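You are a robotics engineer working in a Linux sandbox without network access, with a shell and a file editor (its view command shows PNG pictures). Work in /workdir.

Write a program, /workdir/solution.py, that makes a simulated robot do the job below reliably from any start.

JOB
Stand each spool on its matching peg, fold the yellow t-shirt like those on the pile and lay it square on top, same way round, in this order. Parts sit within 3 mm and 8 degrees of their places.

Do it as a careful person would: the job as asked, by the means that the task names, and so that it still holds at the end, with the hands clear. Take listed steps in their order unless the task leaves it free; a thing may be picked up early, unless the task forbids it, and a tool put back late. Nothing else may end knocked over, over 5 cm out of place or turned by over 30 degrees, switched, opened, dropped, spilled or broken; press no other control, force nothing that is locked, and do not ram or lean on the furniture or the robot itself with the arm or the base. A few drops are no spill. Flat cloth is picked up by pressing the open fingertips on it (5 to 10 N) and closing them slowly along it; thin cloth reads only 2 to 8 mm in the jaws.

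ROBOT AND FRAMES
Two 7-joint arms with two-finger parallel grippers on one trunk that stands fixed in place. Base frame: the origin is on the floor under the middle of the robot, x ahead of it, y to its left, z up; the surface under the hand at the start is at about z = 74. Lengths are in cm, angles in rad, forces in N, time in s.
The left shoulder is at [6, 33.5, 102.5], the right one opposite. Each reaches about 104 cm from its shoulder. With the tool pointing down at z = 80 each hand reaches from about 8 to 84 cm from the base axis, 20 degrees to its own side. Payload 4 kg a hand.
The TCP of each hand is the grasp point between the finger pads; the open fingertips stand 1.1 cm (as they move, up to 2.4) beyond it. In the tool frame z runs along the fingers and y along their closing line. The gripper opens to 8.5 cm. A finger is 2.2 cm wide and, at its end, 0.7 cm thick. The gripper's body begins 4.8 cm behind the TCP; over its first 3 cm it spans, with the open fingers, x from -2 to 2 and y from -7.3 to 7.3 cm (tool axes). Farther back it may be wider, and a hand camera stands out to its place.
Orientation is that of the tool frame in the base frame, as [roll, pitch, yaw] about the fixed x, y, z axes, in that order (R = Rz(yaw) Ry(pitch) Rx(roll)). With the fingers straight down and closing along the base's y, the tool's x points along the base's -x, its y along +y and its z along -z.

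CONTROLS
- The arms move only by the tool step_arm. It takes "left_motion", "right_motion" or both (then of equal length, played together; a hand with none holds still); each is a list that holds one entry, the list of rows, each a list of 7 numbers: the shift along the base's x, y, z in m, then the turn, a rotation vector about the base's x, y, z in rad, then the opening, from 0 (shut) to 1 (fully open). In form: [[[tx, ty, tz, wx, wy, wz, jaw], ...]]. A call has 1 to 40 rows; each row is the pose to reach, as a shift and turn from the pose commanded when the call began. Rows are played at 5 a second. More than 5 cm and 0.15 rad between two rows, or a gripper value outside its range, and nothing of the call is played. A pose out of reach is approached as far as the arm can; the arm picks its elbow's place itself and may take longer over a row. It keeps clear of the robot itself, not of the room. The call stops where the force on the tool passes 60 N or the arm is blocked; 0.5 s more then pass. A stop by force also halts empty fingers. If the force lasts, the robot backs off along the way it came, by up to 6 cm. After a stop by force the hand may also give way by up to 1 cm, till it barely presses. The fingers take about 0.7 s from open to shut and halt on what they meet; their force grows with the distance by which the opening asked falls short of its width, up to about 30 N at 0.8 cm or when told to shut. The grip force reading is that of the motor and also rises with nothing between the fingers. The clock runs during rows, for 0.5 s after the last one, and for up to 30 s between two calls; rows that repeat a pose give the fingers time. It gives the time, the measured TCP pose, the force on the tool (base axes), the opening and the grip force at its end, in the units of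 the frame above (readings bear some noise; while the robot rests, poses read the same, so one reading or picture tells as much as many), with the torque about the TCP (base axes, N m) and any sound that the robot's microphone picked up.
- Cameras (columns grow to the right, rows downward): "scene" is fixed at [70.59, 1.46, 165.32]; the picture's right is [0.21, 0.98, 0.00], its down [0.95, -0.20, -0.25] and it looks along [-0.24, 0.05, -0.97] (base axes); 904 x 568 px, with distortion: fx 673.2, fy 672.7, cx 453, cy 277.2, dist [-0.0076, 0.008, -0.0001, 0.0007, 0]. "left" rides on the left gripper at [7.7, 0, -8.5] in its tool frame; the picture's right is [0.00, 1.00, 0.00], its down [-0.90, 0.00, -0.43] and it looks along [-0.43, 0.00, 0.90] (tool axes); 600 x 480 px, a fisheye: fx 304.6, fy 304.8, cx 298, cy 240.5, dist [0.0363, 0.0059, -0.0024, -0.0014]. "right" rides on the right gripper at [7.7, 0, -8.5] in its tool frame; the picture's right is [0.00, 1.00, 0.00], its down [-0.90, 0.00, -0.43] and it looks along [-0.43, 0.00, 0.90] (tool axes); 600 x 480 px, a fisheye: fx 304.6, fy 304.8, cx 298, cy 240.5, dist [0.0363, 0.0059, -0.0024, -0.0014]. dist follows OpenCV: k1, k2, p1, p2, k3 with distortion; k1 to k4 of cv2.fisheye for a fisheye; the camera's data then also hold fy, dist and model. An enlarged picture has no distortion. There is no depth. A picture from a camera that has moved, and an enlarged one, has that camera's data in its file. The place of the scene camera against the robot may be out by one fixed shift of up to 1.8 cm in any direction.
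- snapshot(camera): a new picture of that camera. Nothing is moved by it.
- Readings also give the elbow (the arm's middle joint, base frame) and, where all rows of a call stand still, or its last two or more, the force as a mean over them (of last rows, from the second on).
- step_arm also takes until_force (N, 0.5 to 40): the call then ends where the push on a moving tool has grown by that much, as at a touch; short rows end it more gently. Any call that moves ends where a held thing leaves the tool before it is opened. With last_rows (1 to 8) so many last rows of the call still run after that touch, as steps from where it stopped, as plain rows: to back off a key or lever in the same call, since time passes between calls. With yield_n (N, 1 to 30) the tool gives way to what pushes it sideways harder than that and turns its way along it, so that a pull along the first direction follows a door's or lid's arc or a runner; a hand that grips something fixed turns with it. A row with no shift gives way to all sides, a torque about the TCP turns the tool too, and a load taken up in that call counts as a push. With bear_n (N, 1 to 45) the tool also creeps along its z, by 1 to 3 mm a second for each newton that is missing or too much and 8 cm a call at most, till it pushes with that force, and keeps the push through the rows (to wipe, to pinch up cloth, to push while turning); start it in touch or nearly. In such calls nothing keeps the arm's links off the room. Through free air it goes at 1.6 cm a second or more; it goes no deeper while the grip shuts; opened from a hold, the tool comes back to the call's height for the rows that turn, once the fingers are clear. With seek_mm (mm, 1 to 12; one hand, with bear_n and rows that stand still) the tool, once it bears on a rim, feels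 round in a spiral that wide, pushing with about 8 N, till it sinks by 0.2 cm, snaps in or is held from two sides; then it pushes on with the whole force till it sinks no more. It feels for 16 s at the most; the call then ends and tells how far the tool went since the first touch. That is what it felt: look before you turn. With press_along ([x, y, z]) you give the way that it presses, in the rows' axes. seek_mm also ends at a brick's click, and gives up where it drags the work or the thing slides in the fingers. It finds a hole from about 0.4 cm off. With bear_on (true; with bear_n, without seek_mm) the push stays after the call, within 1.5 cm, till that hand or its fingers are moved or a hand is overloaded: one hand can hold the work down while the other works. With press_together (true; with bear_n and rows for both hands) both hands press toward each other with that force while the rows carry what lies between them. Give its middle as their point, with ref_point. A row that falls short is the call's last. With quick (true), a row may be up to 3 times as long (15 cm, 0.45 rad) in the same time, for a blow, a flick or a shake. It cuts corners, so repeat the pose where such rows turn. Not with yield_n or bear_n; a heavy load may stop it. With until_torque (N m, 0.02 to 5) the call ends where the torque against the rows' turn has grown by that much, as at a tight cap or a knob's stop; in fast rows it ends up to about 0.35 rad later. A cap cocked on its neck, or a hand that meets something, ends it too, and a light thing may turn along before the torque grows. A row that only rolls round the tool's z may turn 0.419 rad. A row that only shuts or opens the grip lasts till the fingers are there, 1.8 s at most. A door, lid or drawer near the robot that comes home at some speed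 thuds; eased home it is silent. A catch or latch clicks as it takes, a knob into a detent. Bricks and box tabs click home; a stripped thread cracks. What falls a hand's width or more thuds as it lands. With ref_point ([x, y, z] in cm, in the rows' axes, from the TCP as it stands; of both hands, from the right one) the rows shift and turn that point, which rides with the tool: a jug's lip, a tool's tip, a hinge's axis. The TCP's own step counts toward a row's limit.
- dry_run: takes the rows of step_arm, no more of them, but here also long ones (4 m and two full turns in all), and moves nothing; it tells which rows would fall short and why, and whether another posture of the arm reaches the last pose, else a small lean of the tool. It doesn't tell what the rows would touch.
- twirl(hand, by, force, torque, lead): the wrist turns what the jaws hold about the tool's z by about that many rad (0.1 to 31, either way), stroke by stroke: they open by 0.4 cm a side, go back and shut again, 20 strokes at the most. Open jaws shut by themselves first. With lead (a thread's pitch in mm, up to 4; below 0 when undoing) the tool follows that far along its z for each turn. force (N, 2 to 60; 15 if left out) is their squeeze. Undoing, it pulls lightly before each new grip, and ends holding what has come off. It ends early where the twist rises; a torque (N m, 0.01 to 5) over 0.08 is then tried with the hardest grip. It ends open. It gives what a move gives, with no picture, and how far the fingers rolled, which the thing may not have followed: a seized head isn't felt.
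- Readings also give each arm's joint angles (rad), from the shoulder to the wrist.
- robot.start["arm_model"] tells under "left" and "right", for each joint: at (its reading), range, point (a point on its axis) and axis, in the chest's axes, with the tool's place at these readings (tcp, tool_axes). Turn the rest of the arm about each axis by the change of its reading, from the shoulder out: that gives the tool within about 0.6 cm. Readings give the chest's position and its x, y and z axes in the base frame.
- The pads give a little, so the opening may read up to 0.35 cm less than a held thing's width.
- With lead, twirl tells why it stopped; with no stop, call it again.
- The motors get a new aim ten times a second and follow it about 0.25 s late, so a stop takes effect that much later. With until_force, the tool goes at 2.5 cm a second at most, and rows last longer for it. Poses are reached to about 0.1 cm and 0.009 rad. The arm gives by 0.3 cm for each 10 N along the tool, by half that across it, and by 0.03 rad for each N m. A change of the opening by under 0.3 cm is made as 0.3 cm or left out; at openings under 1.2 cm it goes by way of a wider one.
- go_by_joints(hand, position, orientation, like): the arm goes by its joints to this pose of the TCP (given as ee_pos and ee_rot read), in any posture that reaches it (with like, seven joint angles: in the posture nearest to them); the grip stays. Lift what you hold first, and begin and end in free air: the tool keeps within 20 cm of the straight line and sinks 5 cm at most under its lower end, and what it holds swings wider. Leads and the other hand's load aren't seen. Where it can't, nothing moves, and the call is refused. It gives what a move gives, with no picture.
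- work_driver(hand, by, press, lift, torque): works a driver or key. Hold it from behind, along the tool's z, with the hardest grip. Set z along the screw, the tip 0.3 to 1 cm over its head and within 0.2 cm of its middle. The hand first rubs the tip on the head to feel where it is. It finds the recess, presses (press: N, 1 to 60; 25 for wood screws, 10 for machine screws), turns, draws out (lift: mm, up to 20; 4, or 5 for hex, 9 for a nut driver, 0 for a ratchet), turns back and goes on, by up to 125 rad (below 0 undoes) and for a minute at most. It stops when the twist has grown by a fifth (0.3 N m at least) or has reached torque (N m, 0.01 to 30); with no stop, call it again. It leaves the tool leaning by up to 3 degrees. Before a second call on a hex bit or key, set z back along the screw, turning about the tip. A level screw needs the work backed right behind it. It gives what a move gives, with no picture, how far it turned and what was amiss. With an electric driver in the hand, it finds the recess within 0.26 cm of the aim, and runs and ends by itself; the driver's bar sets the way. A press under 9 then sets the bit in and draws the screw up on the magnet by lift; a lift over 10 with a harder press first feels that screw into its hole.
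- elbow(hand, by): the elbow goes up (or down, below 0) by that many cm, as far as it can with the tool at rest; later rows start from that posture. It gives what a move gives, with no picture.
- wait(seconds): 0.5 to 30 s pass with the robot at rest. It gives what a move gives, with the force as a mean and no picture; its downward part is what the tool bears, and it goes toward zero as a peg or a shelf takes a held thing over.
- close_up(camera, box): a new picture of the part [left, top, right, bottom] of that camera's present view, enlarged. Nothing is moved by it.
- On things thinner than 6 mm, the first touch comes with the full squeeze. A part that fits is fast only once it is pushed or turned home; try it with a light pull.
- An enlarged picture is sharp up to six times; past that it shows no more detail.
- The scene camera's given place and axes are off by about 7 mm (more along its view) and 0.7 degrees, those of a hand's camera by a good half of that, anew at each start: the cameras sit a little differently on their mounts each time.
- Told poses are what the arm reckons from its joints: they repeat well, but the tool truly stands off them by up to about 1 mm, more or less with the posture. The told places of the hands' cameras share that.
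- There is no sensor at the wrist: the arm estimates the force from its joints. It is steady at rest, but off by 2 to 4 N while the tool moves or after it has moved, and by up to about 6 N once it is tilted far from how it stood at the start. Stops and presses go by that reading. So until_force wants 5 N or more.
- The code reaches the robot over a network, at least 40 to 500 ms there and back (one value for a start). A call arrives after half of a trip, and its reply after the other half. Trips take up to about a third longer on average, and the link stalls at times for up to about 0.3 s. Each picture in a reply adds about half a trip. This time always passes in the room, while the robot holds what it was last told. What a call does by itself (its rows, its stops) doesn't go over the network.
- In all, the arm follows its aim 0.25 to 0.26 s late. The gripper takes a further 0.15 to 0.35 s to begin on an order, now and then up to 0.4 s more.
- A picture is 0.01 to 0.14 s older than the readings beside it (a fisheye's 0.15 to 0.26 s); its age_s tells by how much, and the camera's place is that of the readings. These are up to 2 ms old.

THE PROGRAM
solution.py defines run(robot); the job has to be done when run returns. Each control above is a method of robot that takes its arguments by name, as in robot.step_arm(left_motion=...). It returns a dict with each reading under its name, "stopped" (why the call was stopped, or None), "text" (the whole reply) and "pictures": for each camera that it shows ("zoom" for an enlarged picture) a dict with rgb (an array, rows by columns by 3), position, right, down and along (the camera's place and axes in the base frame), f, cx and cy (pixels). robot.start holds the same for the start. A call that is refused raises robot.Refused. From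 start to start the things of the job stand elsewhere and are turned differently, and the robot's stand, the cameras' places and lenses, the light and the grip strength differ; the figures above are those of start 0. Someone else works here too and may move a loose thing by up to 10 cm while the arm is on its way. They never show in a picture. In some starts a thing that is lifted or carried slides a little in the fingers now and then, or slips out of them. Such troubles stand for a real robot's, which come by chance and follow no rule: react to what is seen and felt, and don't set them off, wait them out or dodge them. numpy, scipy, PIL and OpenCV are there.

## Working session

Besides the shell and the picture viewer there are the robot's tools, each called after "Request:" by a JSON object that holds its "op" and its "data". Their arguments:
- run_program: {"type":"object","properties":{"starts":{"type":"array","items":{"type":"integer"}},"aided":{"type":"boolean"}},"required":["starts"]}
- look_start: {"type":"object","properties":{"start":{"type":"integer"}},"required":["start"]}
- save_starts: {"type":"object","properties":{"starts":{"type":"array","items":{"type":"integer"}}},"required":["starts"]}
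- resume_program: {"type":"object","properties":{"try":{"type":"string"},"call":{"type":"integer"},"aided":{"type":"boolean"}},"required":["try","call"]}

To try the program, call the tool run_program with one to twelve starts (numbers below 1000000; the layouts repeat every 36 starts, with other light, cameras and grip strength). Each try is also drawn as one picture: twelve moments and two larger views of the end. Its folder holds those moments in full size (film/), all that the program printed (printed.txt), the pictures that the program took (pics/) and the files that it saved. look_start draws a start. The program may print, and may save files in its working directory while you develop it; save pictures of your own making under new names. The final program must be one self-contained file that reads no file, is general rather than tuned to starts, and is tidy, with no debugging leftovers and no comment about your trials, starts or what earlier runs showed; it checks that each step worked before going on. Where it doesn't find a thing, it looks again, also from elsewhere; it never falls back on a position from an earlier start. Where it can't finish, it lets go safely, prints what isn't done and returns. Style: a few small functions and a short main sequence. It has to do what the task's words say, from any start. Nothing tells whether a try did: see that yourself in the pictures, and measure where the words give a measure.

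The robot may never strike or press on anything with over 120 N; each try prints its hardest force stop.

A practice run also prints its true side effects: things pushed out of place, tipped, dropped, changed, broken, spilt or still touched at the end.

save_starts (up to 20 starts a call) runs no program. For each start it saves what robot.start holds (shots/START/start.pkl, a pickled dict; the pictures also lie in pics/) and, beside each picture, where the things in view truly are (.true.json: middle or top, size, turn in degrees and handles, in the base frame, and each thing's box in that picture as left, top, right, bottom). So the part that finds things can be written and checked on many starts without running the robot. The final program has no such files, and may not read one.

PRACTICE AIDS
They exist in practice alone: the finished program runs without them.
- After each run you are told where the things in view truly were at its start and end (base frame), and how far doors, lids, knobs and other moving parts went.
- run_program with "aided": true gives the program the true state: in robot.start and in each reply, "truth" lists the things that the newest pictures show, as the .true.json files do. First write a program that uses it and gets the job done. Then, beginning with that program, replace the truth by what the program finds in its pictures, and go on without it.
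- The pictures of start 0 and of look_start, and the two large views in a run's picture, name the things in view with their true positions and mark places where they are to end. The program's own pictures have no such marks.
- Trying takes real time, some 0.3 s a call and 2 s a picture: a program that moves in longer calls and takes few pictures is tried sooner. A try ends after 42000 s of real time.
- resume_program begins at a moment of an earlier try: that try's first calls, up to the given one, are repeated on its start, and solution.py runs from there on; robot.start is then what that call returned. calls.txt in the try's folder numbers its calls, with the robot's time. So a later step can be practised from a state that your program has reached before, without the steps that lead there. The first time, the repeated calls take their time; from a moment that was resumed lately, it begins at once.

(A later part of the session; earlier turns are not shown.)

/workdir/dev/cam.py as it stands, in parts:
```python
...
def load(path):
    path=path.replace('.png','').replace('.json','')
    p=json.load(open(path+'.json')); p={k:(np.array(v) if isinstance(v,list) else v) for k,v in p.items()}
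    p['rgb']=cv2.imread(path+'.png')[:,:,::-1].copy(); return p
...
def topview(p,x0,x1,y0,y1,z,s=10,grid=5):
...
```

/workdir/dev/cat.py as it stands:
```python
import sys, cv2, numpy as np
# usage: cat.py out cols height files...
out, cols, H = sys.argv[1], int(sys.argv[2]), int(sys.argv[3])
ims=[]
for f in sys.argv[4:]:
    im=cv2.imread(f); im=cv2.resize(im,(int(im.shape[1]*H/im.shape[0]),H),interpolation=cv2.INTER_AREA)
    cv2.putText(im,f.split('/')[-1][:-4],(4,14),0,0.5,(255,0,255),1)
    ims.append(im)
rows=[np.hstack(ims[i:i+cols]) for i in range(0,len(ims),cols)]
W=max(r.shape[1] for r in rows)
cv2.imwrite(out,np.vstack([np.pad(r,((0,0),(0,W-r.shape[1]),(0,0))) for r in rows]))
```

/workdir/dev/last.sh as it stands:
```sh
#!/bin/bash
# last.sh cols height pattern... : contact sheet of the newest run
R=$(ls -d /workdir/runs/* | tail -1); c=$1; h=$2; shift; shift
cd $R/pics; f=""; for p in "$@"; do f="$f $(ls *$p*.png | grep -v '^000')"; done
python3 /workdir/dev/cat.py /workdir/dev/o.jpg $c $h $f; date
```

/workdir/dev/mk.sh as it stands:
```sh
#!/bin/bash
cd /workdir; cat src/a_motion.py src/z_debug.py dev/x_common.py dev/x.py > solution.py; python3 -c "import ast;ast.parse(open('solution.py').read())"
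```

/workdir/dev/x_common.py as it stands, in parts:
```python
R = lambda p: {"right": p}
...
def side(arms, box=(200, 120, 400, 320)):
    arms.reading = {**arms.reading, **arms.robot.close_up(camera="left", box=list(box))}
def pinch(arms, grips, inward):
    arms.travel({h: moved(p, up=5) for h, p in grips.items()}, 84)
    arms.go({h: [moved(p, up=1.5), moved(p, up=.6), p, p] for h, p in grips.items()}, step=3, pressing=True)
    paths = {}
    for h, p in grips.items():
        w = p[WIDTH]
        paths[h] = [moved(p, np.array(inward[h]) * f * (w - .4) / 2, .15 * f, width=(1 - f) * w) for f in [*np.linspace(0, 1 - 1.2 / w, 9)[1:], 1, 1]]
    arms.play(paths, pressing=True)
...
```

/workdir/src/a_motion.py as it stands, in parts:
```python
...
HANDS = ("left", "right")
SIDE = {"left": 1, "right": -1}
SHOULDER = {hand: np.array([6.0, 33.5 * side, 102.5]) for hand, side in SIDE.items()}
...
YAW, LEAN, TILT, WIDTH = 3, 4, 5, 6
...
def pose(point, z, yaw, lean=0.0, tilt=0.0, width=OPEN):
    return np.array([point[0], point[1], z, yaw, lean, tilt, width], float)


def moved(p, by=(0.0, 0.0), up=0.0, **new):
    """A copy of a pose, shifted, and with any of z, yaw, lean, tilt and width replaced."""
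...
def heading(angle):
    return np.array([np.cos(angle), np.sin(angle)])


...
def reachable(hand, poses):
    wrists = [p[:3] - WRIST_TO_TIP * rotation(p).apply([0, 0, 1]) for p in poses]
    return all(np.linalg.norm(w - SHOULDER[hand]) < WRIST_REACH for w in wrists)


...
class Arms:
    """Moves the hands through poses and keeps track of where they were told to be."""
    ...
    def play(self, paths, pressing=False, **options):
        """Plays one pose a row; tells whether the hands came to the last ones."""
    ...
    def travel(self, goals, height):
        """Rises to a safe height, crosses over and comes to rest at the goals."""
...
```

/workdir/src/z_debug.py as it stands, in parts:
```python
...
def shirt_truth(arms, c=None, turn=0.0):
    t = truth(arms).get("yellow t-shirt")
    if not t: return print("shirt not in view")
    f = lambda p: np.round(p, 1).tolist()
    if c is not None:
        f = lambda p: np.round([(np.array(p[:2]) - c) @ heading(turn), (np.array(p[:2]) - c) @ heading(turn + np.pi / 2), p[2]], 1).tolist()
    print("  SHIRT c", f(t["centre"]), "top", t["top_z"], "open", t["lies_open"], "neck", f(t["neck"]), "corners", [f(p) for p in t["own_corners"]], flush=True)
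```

View /workdir/dev/o.jpg

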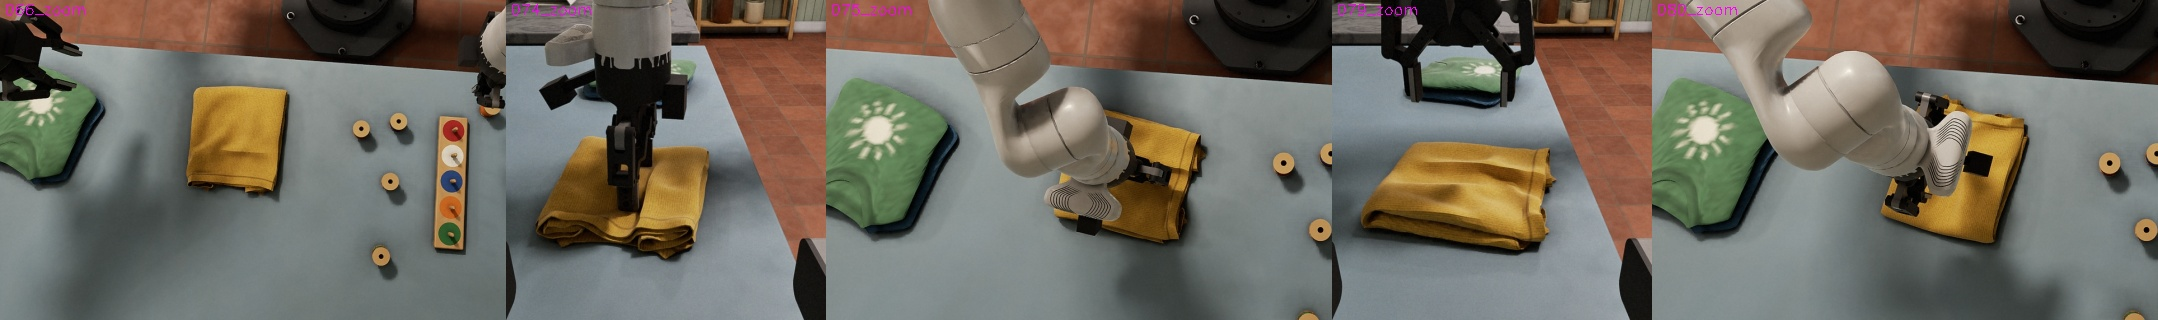

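```bash
cd /workdir && cat > /tmp/t.py <<'EOF'
import sys; sys.path.insert(0,'dev')
from cam import *
ims=[]
for s in (0,2,15,33):
    p=load(f'runs/012_start{s}/pics/003_right'); ims.append(topview(p,35,120,-100,20,74,4,10))
cv2.imwrite('dev/o.jpg',np.vstack([np.hstack(ims[:2]),np.hstack(ims[2:])]))
EOF
python3 /tmp/t.py; cat > dev/x.py <<'EOF'
def run(robot):
    arms = Arms(robot)
    look = lambda: (side2(), shirt_truth(arms))
    def side2(): arms.reading = {**arms.reading, **robot.close_up(camera="scene", box=[60,150,430,520])}
    yc = -15.3
    grips = {h: pose((48.5 + 3.6 - 2.4, yc + 5.3 * s), 74.3, 1.5 * np.pi * s, -.35, .08 * s, 4.8) for h, s in SIDE.items()}
    pinch(arms, grips, {h: (1, 0) for h in HANDS})
    P = dict(arms.aim)
    def both(x, z, tilt=0): return {h: pose((x, P[h][1]), z, P[h][YAW], P[h][LEAN], tilt * SIDE[h], 0) for h in HANDS}
    def go(way, **k): arms.go({h: [p[h] for p in way] for h in HANDS}, **k)
    go([both(52.5, 80), both(52, 88), both(48.5, 92.5), both(47.5, 93.5)], step=2.5)
    look(); robot.snapshot(camera="left")
    n = 17.5
    go([both(48.5 + n * (1 - .08 * np.sin(2 * t)) * np.sin(t), 74.8 + 1.0 * t / 1.57 + n * (1 - .08 * np.sin(2 * t)) * np.cos(t)) for t in np.linspace(0.25, 1.57, 8)], step=3)
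    arms.play({h: [moved(arms.aim[h], width=2.5)] for h in HANDS})
    arms.go({h: [moved(arms.aim[h], (4, 0), .4), moved(arms.aim[h], (4.5, 0), 8)] for h in HANDS}, step=2)
    arms.go({"left": [pose((56, 14), 92, np.pi / 2, 1.5)], "right": [pose((54, -15), 98, -np.pi, .1)]})
    robot.close_up(camera="right", box=[170, 80, 430, 340])
    side(arms, (190, 150, 410, 370)); shirt_truth(arms)
EOF
dev/mk.sh
```

```text
(no output)
```

View /workdir/dev/o.jpg

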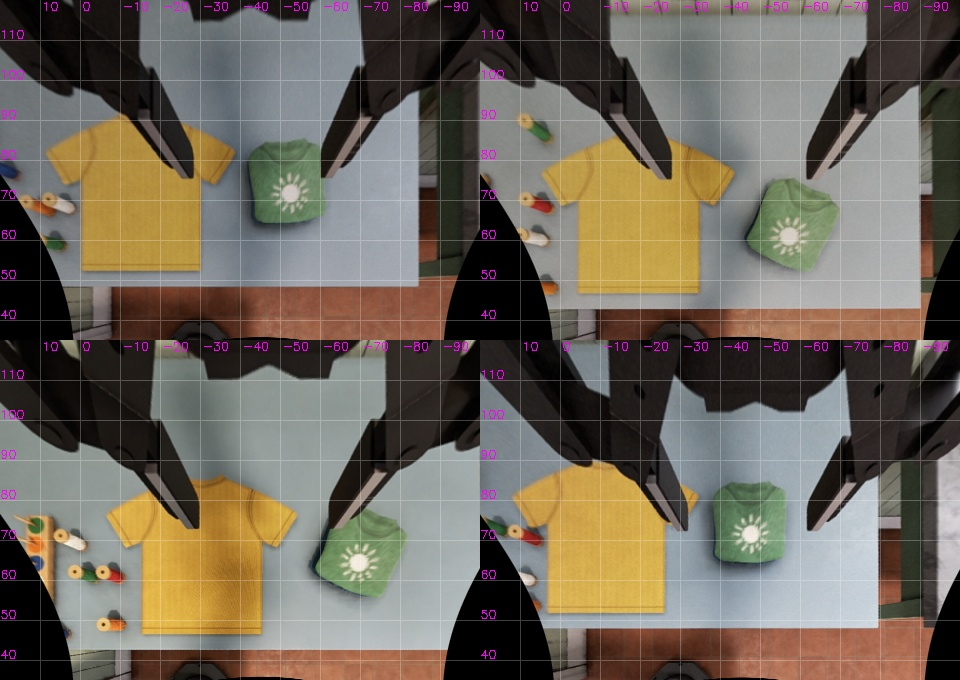

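Request:
{"op": "resume_program", "data": {"try": "009_start7", "call": 52, "aided": true}}

```text
start 7: the program ran to its end; ended at 91 s after 12 calls; force stops 0; side effects: none; picture: runs/017_start7/film.png
truly, at the start (base frame, cm): red spool middle [56.0, 7.6, 76.0], turned -67.0 degrees; white spool middle [64.9, 13.3, 76.0], turned -54.0 degrees; blue spool middle [54.1, 14.2, 76.0], turned 58.0 degrees; orange spool middle [50.2, 31.0, 76.0], turned -147.0 degrees; green spool middle [77.7, 12.5, 76.0], turned -150.0 degrees; yellow t-shirt middle [67.5, -15.0, 74.2], its own corners (two of the hem, then the upper outer ends) [[47.0, -30.0, 74.2], [47.0, 0.1, 74.3], [77.6, 8.1, 74.3], [77.6, -38.0, 74.3]], the middle of its top edge [85.5, -15.0, 74.2], 100% lying open; spool holder middle [64.0, 24.5, 76.3], turned 0.0 degrees; folded green t-shirt middle [59.0, -51.8, 77.0], turned -110.0 degrees
truly, at the end (base frame, cm): red spool middle [56.0, 7.6, 76.0], turned -67.0 degrees; white spool middle [64.9, 13.3, 76.0], turned -54.0 degrees; blue spool middle [54.1, 14.2, 76.0], turned 58.0 degrees; orange spool middle [50.2, 31.0, 76.0], turned -147.0 degrees; green spool middle [77.7, 12.5, 76.0], turned -150.0 degrees; yellow t-shirt middle [63.6, -15.5, 75.3], its own corners (two of the hem, then the upper outer ends) [[56.5, -26.1, 74.3], [56.2, -11.5, 74.4], [59.9, -20.6, 75.9], [60.4, -11.6, 75.7]], the middle of its top edge [52.9, -14.4, 74.2], 30% lying open; folded green t-shirt middle [59.0, -51.8, 77.0], turned -110.0 degrees; folded blue t-shirt middle [59.3, -51.6, 75.0], turned -113.0 degrees; spool holder middle [64.0, 24.5, 76.3], turned 0.0 degrees
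  [ 72.3] n12 7s   | l [49.7, -10.0, 79.3, 4.71, -0.35, 0.08, 4.8] e[0.03, 0.0, -0.01] F0.8 w4.81 g0 | r [49.7, -20.6, 79.3, -4.71, -0.35, -0.08, 4.8] e[0.0, -0.0, -0.05] F1.0 w4.68 g0
  [ 74.0] n5 16s   | l [49.7, -10.0, 74.3, 4.71, -0.35, 0.08, 4.8] e[0.05, -0.04, 0.29] F6.7 w4.83 g1 | r [49.7, -20.6, 74.3, -4.71, -0.35, -0.08, 4.8] e[0.12, 0.03, 0.32] F9.5 w4.77 g2
  [ 77.1] n10 57s   | l [51.9, -10.0, 74.45, 4.71, -0.35, 0.08, 0.0] e[-0.02, -0.16, 0.54] F10.8 w0.67 g19 | r [51.9, -20.6, 74.45, -4.71, -0.35, -0.08, 0.0] e[-0.02, 0.04, 0.55] F11.9 w0.67 g22
  [ 80.0] n11 47s   | l [47.5, -10.0, 93.5, 4.71, -0.35, 0.0, 0.0] e[-0.05, 0.02, 0.0] F0.6 w0.63 g17 | r [47.5, -20.6, 93.5, -4.71, -0.35, 0.0, 0.0] e[-0.06, -0.0, -0.0] F-1.7 w0.53 g40
  SHIRT c [48.0, -15.5, 85.9] top 95.2 open 0.1 neck [46.7, -14.9, 75.5] corners [[49.5, -22.8, 76.1], [49.2, -11.8, 76.3], [46.5, -20.4, 83.1], [48.1, -11.4, 83.0]]
  [ 83.9] n14 63s   | l [66.0, -10.0, 75.81, 4.71, -0.35, 0.0, 0.0] e[0.05, 0.01, 0.19] F3.4 w0.63 g17 | r [66.0, -20.6, 75.81, -4.71, -0.35, 0.0, 0.0] e[0.1, -0.03, 0.25] F5.4 w0.53 g40
  [ 86.1] n1 38s   | l [66.0, -10.0, 75.81, 4.71, -0.35, 0.0, 2.5] e[0.03, 0.02, -0.03] F1.5 w2.52 g0 | r [66.0, -20.6, 75.81, -4.71, -0.35, 0.0, 2.5] e[0.16, -0.03, 0.32] F0.7 w2.52 g0
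  [ 88.2] n7 23s   | l [70.5, -10.0, 83.81, 4.71, -0.35, 0.0, 2.5] e[0.01, 0.02, -0.07] F-1.0 w2.56 g0 | r [70.66, -20.63, 84.13, -4.71, -0.35, -0.0, 2.5] e[-0.17, -0.0, -0.35] F-0.9 w2.52 g0
  [ 90.2] n29 3s NOT-ARRIVED  | l [56.0, 14.0, 92.0, 1.57, 1.5, 0.0, 8.5] e[13.82, -23.11, -7.98] F1.3 w2.96 g0 | r [54.0, -15.0, 98.0, -3.14, 0.1, 0.0, 8.5] e[15.41, -5.22, -13.19] F0.4 w2.79 g0
   TEXT 9.5, -20.95, 87.04] | right_ee_rot: [3.14, 0.316, -1.459] | right_force: [0.3, 0.8, 0.4] | right_torque: [-0.28, 0.26, 0.07] | right_gripper_width: 2.79 | right_grasp_force: 0.1 | right_joint angles: [0.075, 0.97, 0.098, 0.916, -0.41, 1.311, -1.36] | right_elbow: [40.7, -30.91, 126.2] | left joints allow a turn about the tool's z of: [4.887, -1.047] | right joints allow a turn about the tool's z of: [1.92, -4.887] | chest position: [0.01, -0.01, 102.5] | chest axes: [[1.0, 0.0, 0.0], [0.0, 1.0, 0.0], [0.0, 0.0, 1.0]]
  SHIRT c [63.6, -15.5, 75.3] top 78.2 open 0.3 neck [52.9, -14.4, 74.2] corners [[56.5, -26.1, 74.3], [56.2, -11.5, 74.4], [59.9, -20.6, 75.9], [60.4, -11.6, 75.7]]
```

```bash
cd /workdir && dev/last.sh 5 340 zoom left; cp dev/o.jpg dev/o2.jpg
```

```text
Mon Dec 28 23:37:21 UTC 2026
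```

View /workdir/dev/o2.jpg

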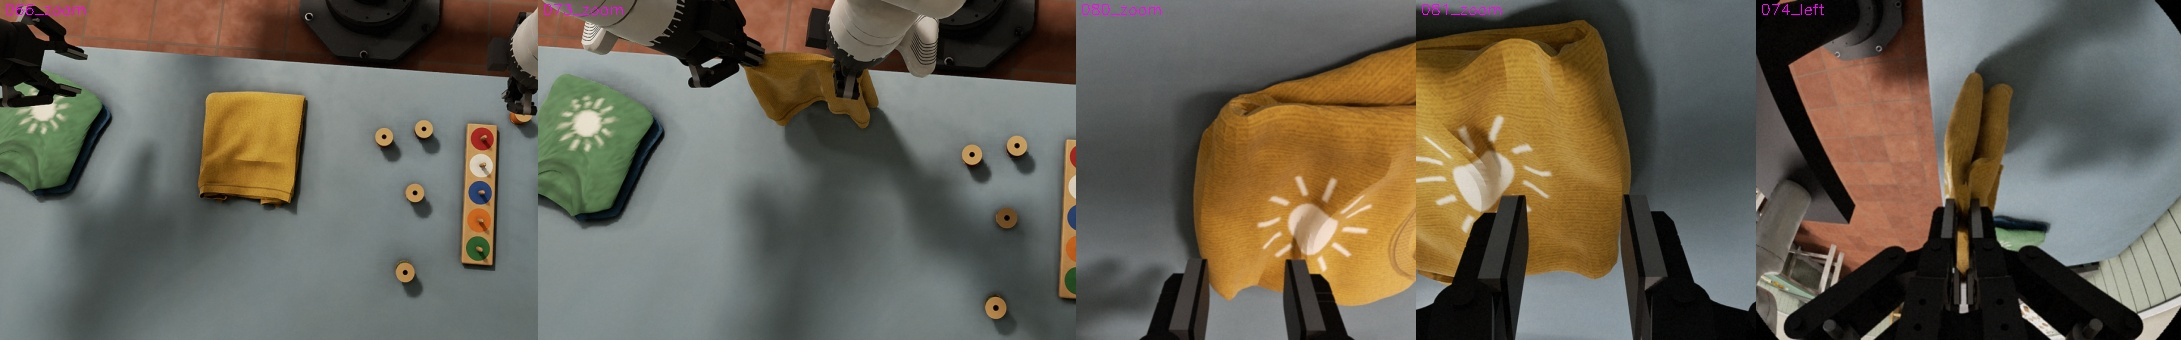

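```bash
cd /workdir && tail -3 runs/008_start7/calls.txt; cat > dev/x.py <<'EOF'
def run(robot):
    arms = Arms(robot)
    def look():
        arms.reading = {**arms.reading, **robot.close_up(camera="scene", box=[60,150,500,568])}; shirt_truth(arms)
    p = pose((67.4, -15.3), 77.5, -1.55 * np.pi, 0.0, 0, 8.5)
    arms.travel({"left": pose((45, 25), 95, np.pi, .3), "right": p}, 86)
    arms.go(R([moved(p, z=74.3), moved(p, z=73.15)]), step=1.5, pressing=True)
    p = arms.aim["right"]
    arms.go(R([moved(p, yaw=p[YAW] + np.pi / 2)]), pressing=True)
    look()
    arms.go(R([moved(p, yaw=p[YAW] + np.pi + .15)]), pressing=True)
    arms.go(R([moved(arms.aim["right"], z=84), pose((54, -15), 106, -np.pi, .4)]))
    robot.snapshot(camera="right")
    look()
EOF
dev/mk.sh
```

```text
25 42.2 s snapshot
26 42.5 s snapshot
27 42.7 s close_up
```

Request:
{"op": "resume_program", "data": {"try": "008_start7", "call": 27, "aided": true}}

```text
start 7: the program ran to its end; ended at 60 s after 8 calls; force stops 0; side effects: none; picture: runs/018_start7/film.png
truly, at the start (base frame, cm): red spool middle [56.0, 7.6, 76.0], turned -67.0 degrees; white spool middle [64.9, 13.3, 76.0], turned -54.0 degrees; blue spool middle [54.1, 14.2, 76.0], turned 58.0 degrees; orange spool middle [50.2, 31.0, 76.0], turned -147.0 degrees; green spool middle [77.7, 12.5, 76.0], turned -150.0 degrees; yellow t-shirt middle [67.5, -15.0, 74.2], its own corners (two of the hem, then the upper outer ends) [[47.0, -30.0, 74.2], [47.0, 0.1, 74.3], [77.6, 8.1, 74.3], [77.6, -38.0, 74.3]], the middle of its top edge [85.5, -15.0, 74.2], 100% lying open; spool holder middle [64.0, 24.5, 76.3], turned 0.0 degrees; folded green t-shirt middle [59.0, -51.8, 77.0], turned -110.0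 degrees
truly, at the end (base frame, cm): red spool middle [56.0, 7.6, 76.0], turned -67.0 degrees; white spool middle [64.9, 13.3, 76.0], turned -54.0 degrees; blue spool middle [54.1, 14.2, 76.0], turned 58.0 degrees; orange spool middle [50.2, 31.0, 76.0], turned -147.0 degrees; green spool middle [77.7, 12.5, 76.0], turned -150.0 degrees; yellow t-shirt middle [65.5, -17.6, 74.7], its own corners (two of the hem, then the upper outer ends) [[81.4, -26.9, 75.5], [78.6, -31.8, 75.8], [62.2, -8.2, 75.2], [56.2, -16.5, 75.6]], the middle of its top edge [51.7, -7.2, 74.2], 53% lying open; spool holder middle [64.0, 24.5, 76.3], turned 0.0 degrees
  [ 46.9] n17 5s   | l [45.0, 25.0, 95.0, 3.14, 0.3, 0.0, 8.5] e[0.0, -0.03, -0.0] F2.0 w8.53 g0 | r [67.4, -15.3, 77.5, -4.87, 0.0, 0.0, 8.5] e[0.06, 0.02, 0.0] F0.4 w8.53 g0
  [ 48.4] n4 7s   | r [67.4, -15.3, 73.15, -4.87, 0.0, 0.0, 8.5] e[0.08, 0.01, 0.14] F4.6 w8.53 g0
  [ 51.6] n13 40s   | r [67.4, -15.3, 73.15, -3.3, 0.0, 0.0, 8.5] e[0.12, 0.03, 0.15] F2.9 w8.53 g0
  SHIRT c [65.3, -13.0, 74.7] top 76.7 open 0.51 neck [76.9, -0.5, 74.2] corners [[54.0, -27.4, 75.7], [50.0, -24.3, 75.8], [74.8, -10.7, 75.3], [67.3, -3.9, 75.6]]
  [ 55.4] n14 46s   | r [67.4, -15.3, 73.15, -1.58, 0.0, 0.0, 8.5] e[-0.01, 0.15, 0.11] F3.5 w8.53 g0
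  [ 59.3] n16 16s   | r [54.0, -15.0, 106.0, -3.14, 0.4, 0.0, 8.5] e[-0.01, 0.01, 0.0] F1.0 w8.53 g0
  SHIRT c [65.5, -17.6, 74.7] top 76.6 open 0.53 neck [51.7, -7.2, 74.2] corners [[81.4, -26.9, 75.5], [78.6, -31.8, 75.8], [62.2, -8.2, 75.2], [56.2, -16.5, 75.6]]
```

```bash
cd /workdir && dev/last.sh 5 420 zoom right
```

```text
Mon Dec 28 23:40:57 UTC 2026
```

View /workdir/dev/o.jpg

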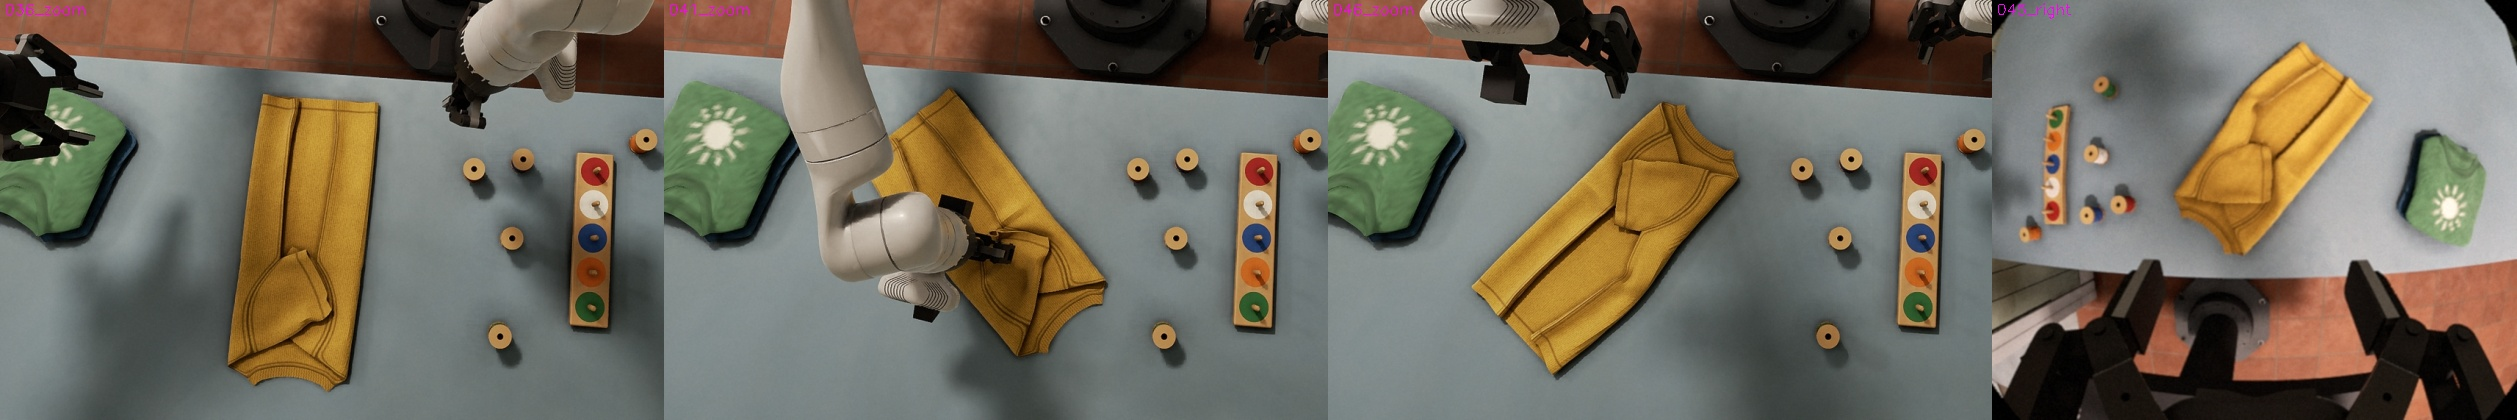

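```bash
cd /workdir && cat > /tmp/t.py <<'EOF'
import sys; sys.path.insert(0,'dev')
from cam import *
a=topview(load('runs/018_start7/pics/046_zoom'),42,92,-42,8,75,13,5)
b=topview(load('runs/008_start7/pics/034_zoom'),42,92,-42,8,75,13,5)
cv2.imwrite('dev/o.jpg',np.hstack([b,a]))
EOF
python3 /tmp/t.py
```

```text
(no output)
```

View /workdir/dev/o.jpg

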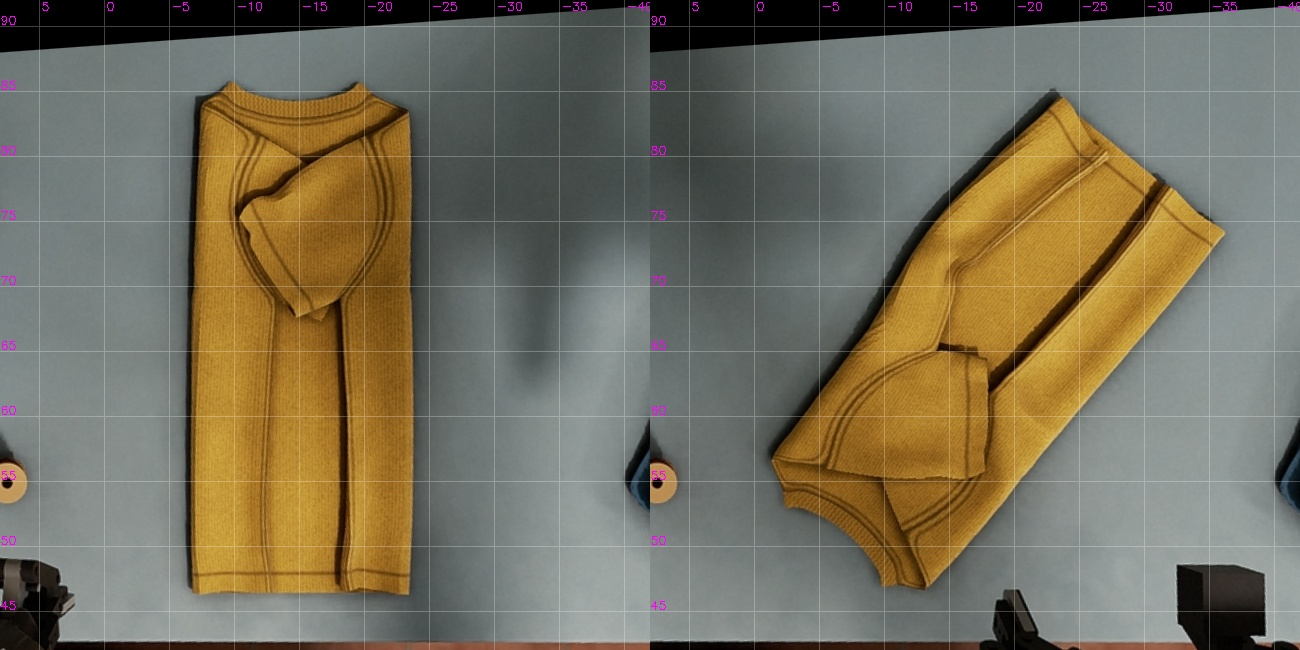

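```bash
cd /workdir && cat >> dev/x_common.py <<'EOF'
def slanted(hand, spot, z, yaw, width, least=0.0):
    away = np.arctan2(*(spot - SHOULDER[hand][:2])[::-1])
    for angle in np.arange(least, 0.9, 0.02):
        h = np.sin(angle) * heading(away - yaw)
        lean, tilt = np.arctan2(-h[0], np.cos(angle)), np.arcsin(h[1])
        p = pose(spot, z + 0.9 * abs(np.sin(lean)) + 0.7 * abs(np.sin(tilt)), yaw, lean, tilt, width)
        if reachable(hand, [p]): break
    return p
EOF
cat > dev/x.py <<'EOF'
def run(robot):
    arms = Arms(robot)
    def look():
        arms.reading = {**arms.reading, **robot.close_up(camera="scene", box=[60,150,500,568])}; shirt_truth(arms)
    c = np.array([67.2, -15.3])
    def both(t):
        return {"left": slanted("left", c - 10.5 * heading(t), 74.1, 1.5 * np.pi + t, 0, .35), "right": slanted("right", c + 10.5 * heading(t), 74.45, -.5 * np.pi + t, 0, .35)}
    arms.travel({h: moved(p, up=4) for h, p in both(0).items()}, 86)
    arms.go({h: [moved(p, up=1.2), p] for h, p in both(0).items()}, step=1.5, pressing=True)
    way = [both(t) for t in np.linspace(0, -np.pi, 27)[1:]]
    arms.go({h: [p[h] for p in way[:13]] for h in HANDS}, pressing=True)
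    look()
    arms.go({h: [p[h] for p in way[13:]] for h in HANDS}, pressing=True)
    arms.go({h: [moved(arms.aim[h], up=6), moved(arms.aim[h], (-5, 12 * SIDE[h]), 12)] for h in HANDS})
    look()
EOF
dev/mk.sh
```

```text
(no output)
```

Request:
{"op": "resume_program", "data": {"try": "008_start7", "call": 27, "aided": true}}

```text
start 7: the program ran to its end; ended at 64 s after 7 calls; force stops 0; side effects: none; picture: runs/019_start7/film.png
truly, at the start (base frame, cm): red spool middle [56.0, 7.6, 76.0], turned -67.0 degrees; white spool middle [64.9, 13.3, 76.0], turned -54.0 degrees; blue spool middle [54.1, 14.2, 76.0], turned 58.0 degrees; orange spool middle [50.2, 31.0, 76.0], turned -147.0 degrees; green spool middle [77.7, 12.5, 76.0], turned -150.0 degrees; yellow t-shirt middle [67.5, -15.0, 74.2], its own corners (two of the hem, then the upper outer ends) [[47.0, -30.0, 74.2], [47.0, 0.1, 74.3], [77.6, 8.1, 74.3], [77.6, -38.0, 74.3]], the middle of its top edge [85.5, -15.0, 74.2], 100% lying open; spool holder middle [64.0, 24.5, 76.3], turned 0.0 degrees; folded green t-shirt middle [59.0, -51.8, 77.0], turned -110.0 degrees
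truly, at the end (base frame, cm): red spool middle [56.0, 7.6, 76.0], turned -67.0 degrees; white spool middle [64.9, 13.3, 76.0], turned -54.0 degrees; blue spool middle [54.1, 14.2, 76.0], turned 58.0 degrees; orange spool middle [50.2, 31.0, 76.0], turned -147.0 degrees; green spool middle [77.7, 12.5, 76.0], turned -150.0 degrees; yellow t-shirt middle [67.1, -15.3, 74.6], its own corners (two of the hem, then the upper outer ends) [[86.8, -10.9, 75.7], [87.2, -17.0, 75.8], [57.9, -9.9, 75.0], [57.4, -20.0, 75.6]], the middle of its top edge [49.2, -16.3, 74.2], 54% lying open; folded green t-shirt middle [59.0, -51.8, 77.0], turned -110.0 degrees; folded blue t-shirt middle [59.3, -51.6, 75.0], turned -113.0 degrees; spool holder middle [64.0, 24.5, 76.3], turned 0.0 degrees
  [ 49.2] n28 9s   | l [56.7, -15.3, 78.49, 4.71, -0.25, 0.25, 0.0] e[0.05, 0.04, -0.0] F2.2 w0.00 g32 | r [77.7, -15.3, 78.76, -1.57, 0.09, 0.34, 0.0] e[0.01, 0.01, -0.07] F1.1 w0.00 g32
  [ 50.5] n3 8s   | l [56.7, -15.3, 74.49, 4.71, -0.25, 0.25, 0.0] e[0.05, -0.05, 0.06] F1.8 w0.00 g32 | r [77.7, -15.3, 74.76, -1.57, 0.09, 0.34, 0.0] e[0.04, -0.04, 0.1] F3.8 w0.00 g32
  [ 55.6] n22 66s   | l [67.2, -4.8, 74.49, 3.14, 0.3, 0.18, 0.0] e[0.03, 0.06, 0.04] F3.0 w0.00 g32 | r [67.2, -25.8, 74.79, -3.14, 0.35, -0.04, 0.0] e[0.15, -0.17, 0.19] F3.7 w0.00 g32
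  SHIRT c [67.2, -15.5, 74.6] top 76.2 open 0.54 neck [68.1, -33.5, 74.2] corners [[63.2, 4.2, 75.7], [69.3, 4.6, 75.8], [61.9, -24.8, 75.2], [71.7, -25.3, 75.8]]
  [ 61.5] n21 70s   | l [77.7, -15.3, 74.65, 1.57, 0.3, -0.42, 0.0] e[0.05, 0.04, -0.0] F1.4 w0.00 g33 | r [56.7, -15.3, 74.79, -4.71, -0.12, -0.33, 0.0] e[0.06, -0.16, 0.04] F4.3 w0.00 g32
  [ 63.5] n6 13s   | l [72.7, -3.3, 86.65, 1.57, 0.3, -0.42, 0.0] e[0.09, 0.09, 0.01] F0.2 w0.00 g32 | r [51.7, -27.3, 86.79, -4.71, -0.12, -0.33, 0.0] e[-0.08, 0.0, -0.05] F0.3 w0.00 g32
  SHIRT c [67.1, -15.3, 74.6] top 76.2 open 0.54 neck [49.2, -16.3, 74.2] corners [[86.8, -10.9, 75.7], [87.2, -17.0, 75.8], [57.9, -9.9, 75.0], [57.4, -20.0, 75.6]]
```

```bash
cd /workdir && dev/last.sh 5 460 zoom
```

```text
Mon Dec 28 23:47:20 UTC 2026
```

View /workdir/dev/o.jpg

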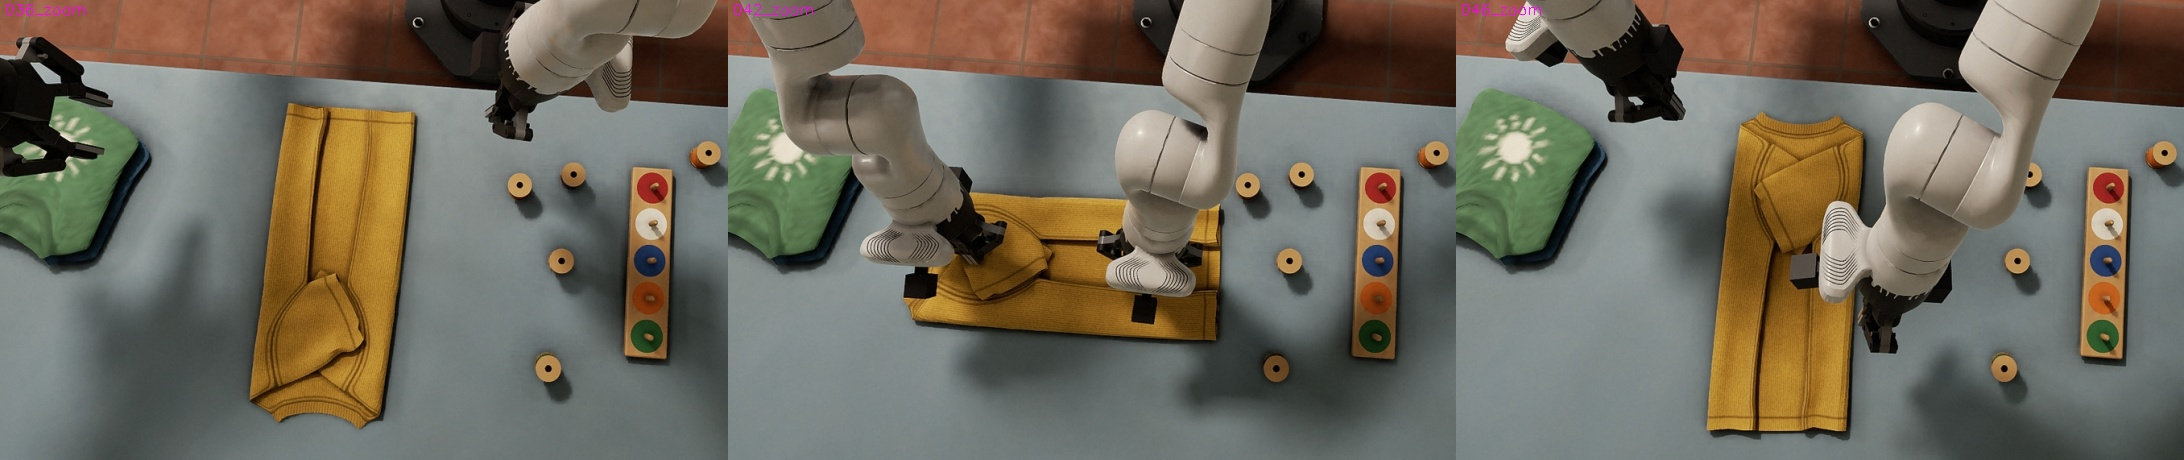

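```bash
cd /workdir && tail -2 runs/019_start7/calls.txt; cat > dev/x.py <<'EOF'
def run(robot):
    arms = Arms(robot)
    def look():
        arms.reading = {**arms.reading, **robot.close_up(camera="scene", box=[60,100,430,470])}; shirt_truth(arms)
    o, ang = np.array([48.0, -16.37]), np.radians(3.55)
    a, b = heading(ang), heading(ang + np.pi / 2)
    e, w = 5.0, 5.4
    grips = {h: pose(o + (e - w / 2) * a + 6.2 * s * b, 74.2, 1.5 * np.pi * s + ang, -.35, .08 * s, w) for h, s in SIDE.items()}
    pinch(arms, grips, {h: a for h in HANDS})
    robot.snapshot(camera="left")
    yc = -15.5
    def both(x, z, tilt=0): return {h: pose((x, yc + 6.2 * s), z, 1.5 * np.pi * s, -.35, tilt * s, 0) for h, s in SIDE.items()}
    def go(way, **k): arms.go({h: [p[h] for p in way] for h in HANDS}, **k)
    xf, n, t0 = 48.6, 20.4 - e, .35
    go([both(50.5, 76), both(xf - n * np.cos(t0), 74.8 + n * np.sin(t0))], step=2.5)
    way = []
    for t in np.linspace(t0, np.pi, 19)[1:]:
        k = 1 - .08 * min(1, (t - t0) / .5) - .06 * abs(np.sin(2 * t)) * (t > 1.57) - .1 * np.sin(t) ** 4
        way.append(both(xf - n * k * np.cos(t), 74.8 + n * k * np.sin(t) + 2.0 * max(0, t / 1.57 - 1)))
    go(way[:12]); look(); robot.snapshot(camera="left")
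    go(way[12:]); look()
    arms.play({h: [moved(arms.aim[h], width=2.5)] for h in HANDS})
    arms.go({h: [moved(arms.aim[h], (5, 0), .2), moved(arms.aim[h], (5.5, 0), 6), moved(arms.aim[h], (0, 12 * SIDE[h]), 12)] for h in HANDS}, step=2)
    arms.go({"left": [pose((56, 14), 92, np.pi / 2, 1.5)], "right": [pose((51, -15), 98, -np.pi, .1)]})
    robot.close_up(camera="right", box=[170, 60, 430, 320])
    side(arms, (190, 170, 410, 390)); shirt_truth(arms)
EOF
dev/mk.sh
```

```text
33 63.5 s step_arm
34 63.6 s close_up
```

Request:
{"op": "resume_program", "data": {"try": "019_start7", "call": 34, "aided": true}}

```text
start 7: the program ran to its end; ended at 99 s after 15 calls; force stops 0; side effects: none; picture: runs/020_start7/film.png
truly, at the start (base frame, cm): red spool middle [56.0, 7.6, 76.0], turned -67.0 degrees; white spool middle [64.9, 13.3, 76.0], turned -54.0 degrees; blue spool middle [54.1, 14.2, 76.0], turned 58.0 degrees; orange spool middle [50.2, 31.0, 76.0], turned -147.0 degrees; green spool middle [77.7, 12.5, 76.0], turned -150.0 degrees; yellow t-shirt middle [67.5, -15.0, 74.2], its own corners (two of the hem, then the upper outer ends) [[47.0, -30.0, 74.2], [47.0, 0.1, 74.3], [77.6, 8.1, 74.3], [77.6, -38.0, 74.3]], the middle of its top edge [85.5, -15.0, 74.2], 100% lying open; spool holder middle [64.0, 24.5, 76.3], turned 0.0 degrees; folded green t-shirt middle [59.0, -51.8, 77.0], turned -110.0 degrees
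truly, at the end (base frame, cm): red spool middle [56.0, 7.6, 76.0], turned -67.0 degrees; white spool middle [64.9, 13.3, 76.0], turned -54.0 degrees; blue spool middle [54.1, 14.2, 76.0], turned 58.0 degrees; orange spool middle [50.2, 31.0, 76.0], turned -147.0 degrees; green spool middle [77.7, 12.5, 76.0], turned -150.0 degrees; yellow t-shirt middle [58.0, -15.3, 75.4], its own corners (two of the hem, then the upper outer ends) [[67.2, -12.4, 75.7], [67.0, -18.4, 75.6], [59.0, -10.1, 75.9], [62.1, -13.4, 75.3]], the middle of its top edge [66.8, -14.8, 76.4], 27% lying open; spool holder middle [64.0, 24.5, 76.3], turned 0.0 degrees; folded green t-shirt middle [59.0, -51.8, 77.0], turned -110.0 degrees
  [ 72.1] n29 12s   | l [49.91, -10.04, 79.2, 4.77, -0.35, 0.08, 5.4] e[-0.15, -0.04, -0.02] F1.0 w5.44 g0 | r [50.68, -22.42, 79.2, -4.65, -0.35, -0.08, 5.4] e[0.08, 0.02, 0.03] F0.7 w5.40 g0
  [ 73.8] n5 12s   | l [49.91, -10.04, 74.2, 4.77, -0.35, 0.08, 5.4] e[-0.07, -0.07, 0.06] F4.6 w5.48 g1 | r [50.68, -22.42, 74.2, -4.65, -0.35, -0.08, 5.4] e[0.13, -0.08, 0.12] F3.9 w5.40 g0
  [ 77.0] n10 50s   | l [52.41, -9.88, 74.35, 4.77, -0.35, 0.08, 0.0] e[-0.06, -0.16, 0.34] F8.7 w0.36 g10 | r [53.17, -22.26, 74.35, -4.65, -0.35, -0.08, 0.0] e[0.16, 0.07, 0.37] F5.6 w0.36 g40
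  [ 79.7] n9 40s   | l [34.13, -9.3, 80.08, 4.71, -0.35, 0.0, 0.0] e[-0.11, -0.07, 0.0] F0.1 w0.32 g8 | r [34.13, -21.7, 80.08, -4.71, -0.35, 0.0, 0.0] e[0.03, -0.03, 0.02] F-0.5 w0.36 g40
  [ 82.9] n12 43s   | l [56.15, -9.3, 85.76, 4.71, -0.35, 0.0, 0.0] e[-0.06, -0.01, -0.1] F0.3 w0.32 g8 | r [56.15, -21.7, 85.76, -4.71, -0.35, 0.0, 0.0] e[0.1, 0.01, 0.01] F-0.9 w0.36 g40
  SHIRT c [55.6, -15.5, 77.6] top 87.6 open 0.29 neck [54.7, -15.1, 85.4] corners [[67.3, -12.7, 75.7], [67.2, -19.0, 75.8], [54.7, -9.9, 80.9], [60.4, -14.2, 77.6]]
  [ 85.4] n6 31s   | l [62.77, -9.3, 76.8, 4.71, -0.35, 0.0, 0.0] e[-0.08, -0.09, -0.04] F1.7 w0.32 g8 | r [62.77, -21.7, 76.8, -4.71, -0.35, 0.0, 0.0] e[0.08, -0.04, 0.05] F0.7 w0.36 g40
  SHIRT c [57.8, -15.4, 75.3] top 78.7 open 0.27 neck [61.5, -15.1, 77.4] corners [[67.2, -12.5, 75.7], [67.1, -18.8, 75.8], [59.0, -10.3, 75.5], [62.1, -13.6, 75.2]]
  [ 86.9] n1 21s   | l [62.77, -9.3, 76.8, 4.71, -0.35, 0.0, 2.5] e[-0.11, -0.1, -0.05] F1.3 w2.52 g0 | r [62.77, -21.7, 76.8, -4.71, -0.35, 0.0, 2.5] e[0.09, -0.03, 0.04] F0.4 w2.44 g0
  [ 91.1] n14 30s   | l [62.77, 2.7, 88.8, 4.71, -0.35, 0.0, 2.5] e[-0.05, 0.02, -0.08] F0.5 w2.52 g0 | r [62.77, -33.7, 88.8, -4.71, -0.35, 0.0, 2.5] e[0.16, -0.01, 0.04] F-0.6 w2.44 g0
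  [ 98.2] n29 10s   | l [56.0, 14.0, 92.0, 1.57, 1.5, 0.0, 8.5] e[-0.08, -0.01, -0.13] F-0.6 w8.53 g0 | r [51.0, -15.0, 98.0, -3.14, 0.1, 0.0, 8.5] e[0.11, -0.03, 0.05] F0.0 w8.36 g0
  SHIRT c [58.0, -15.3, 75.4] top 78.6 open 0.27 neck [66.8, -14.8, 76.4] corners [[67.2, -12.4, 75.7], [67.0, -18.4, 75.6], [59.0, -10.1, 75.9], [62.1, -13.4, 75.3]]
```

```bash
cd /workdir && dev/last.sh 4 380 zoom left
```

```text
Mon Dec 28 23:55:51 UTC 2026
```

View /workdir/dev/o.jpg

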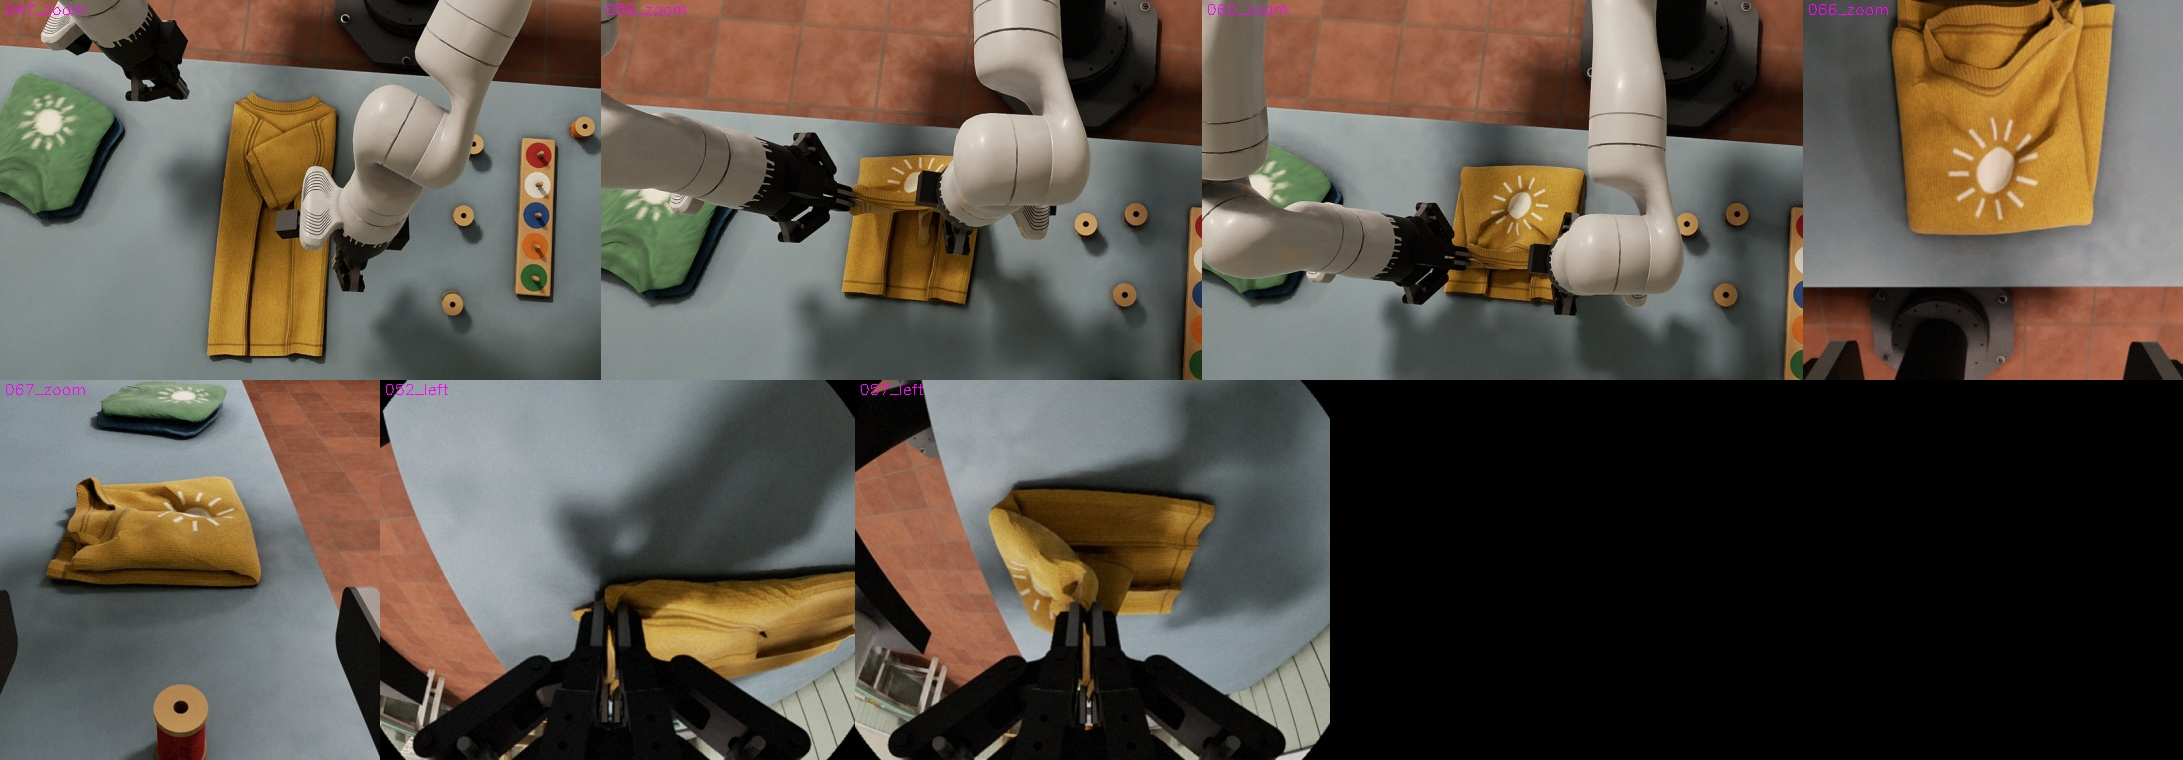

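```bash
cd /workdir && sed -i 's/e, w = 5.0, 5.4/e, w = 6.4, 6.0/; s/6\.2 \* s \* b/7.0 * s * b/; s/yc + 6\.2 \* s/yc + 7.25 * s/; s/20\.4 - e/20.9 - e/; s/pose((51, -15), 98/pose((54, -15), 98/; s/(5, 0), .2), moved(arms.aim\[h\], (5.5, 0), 6)/(6, 0), .0), moved(arms.aim[h], (6.5, 0), 6)/' dev/x.py && dev/mk.sh
```

```text
(no output)
```

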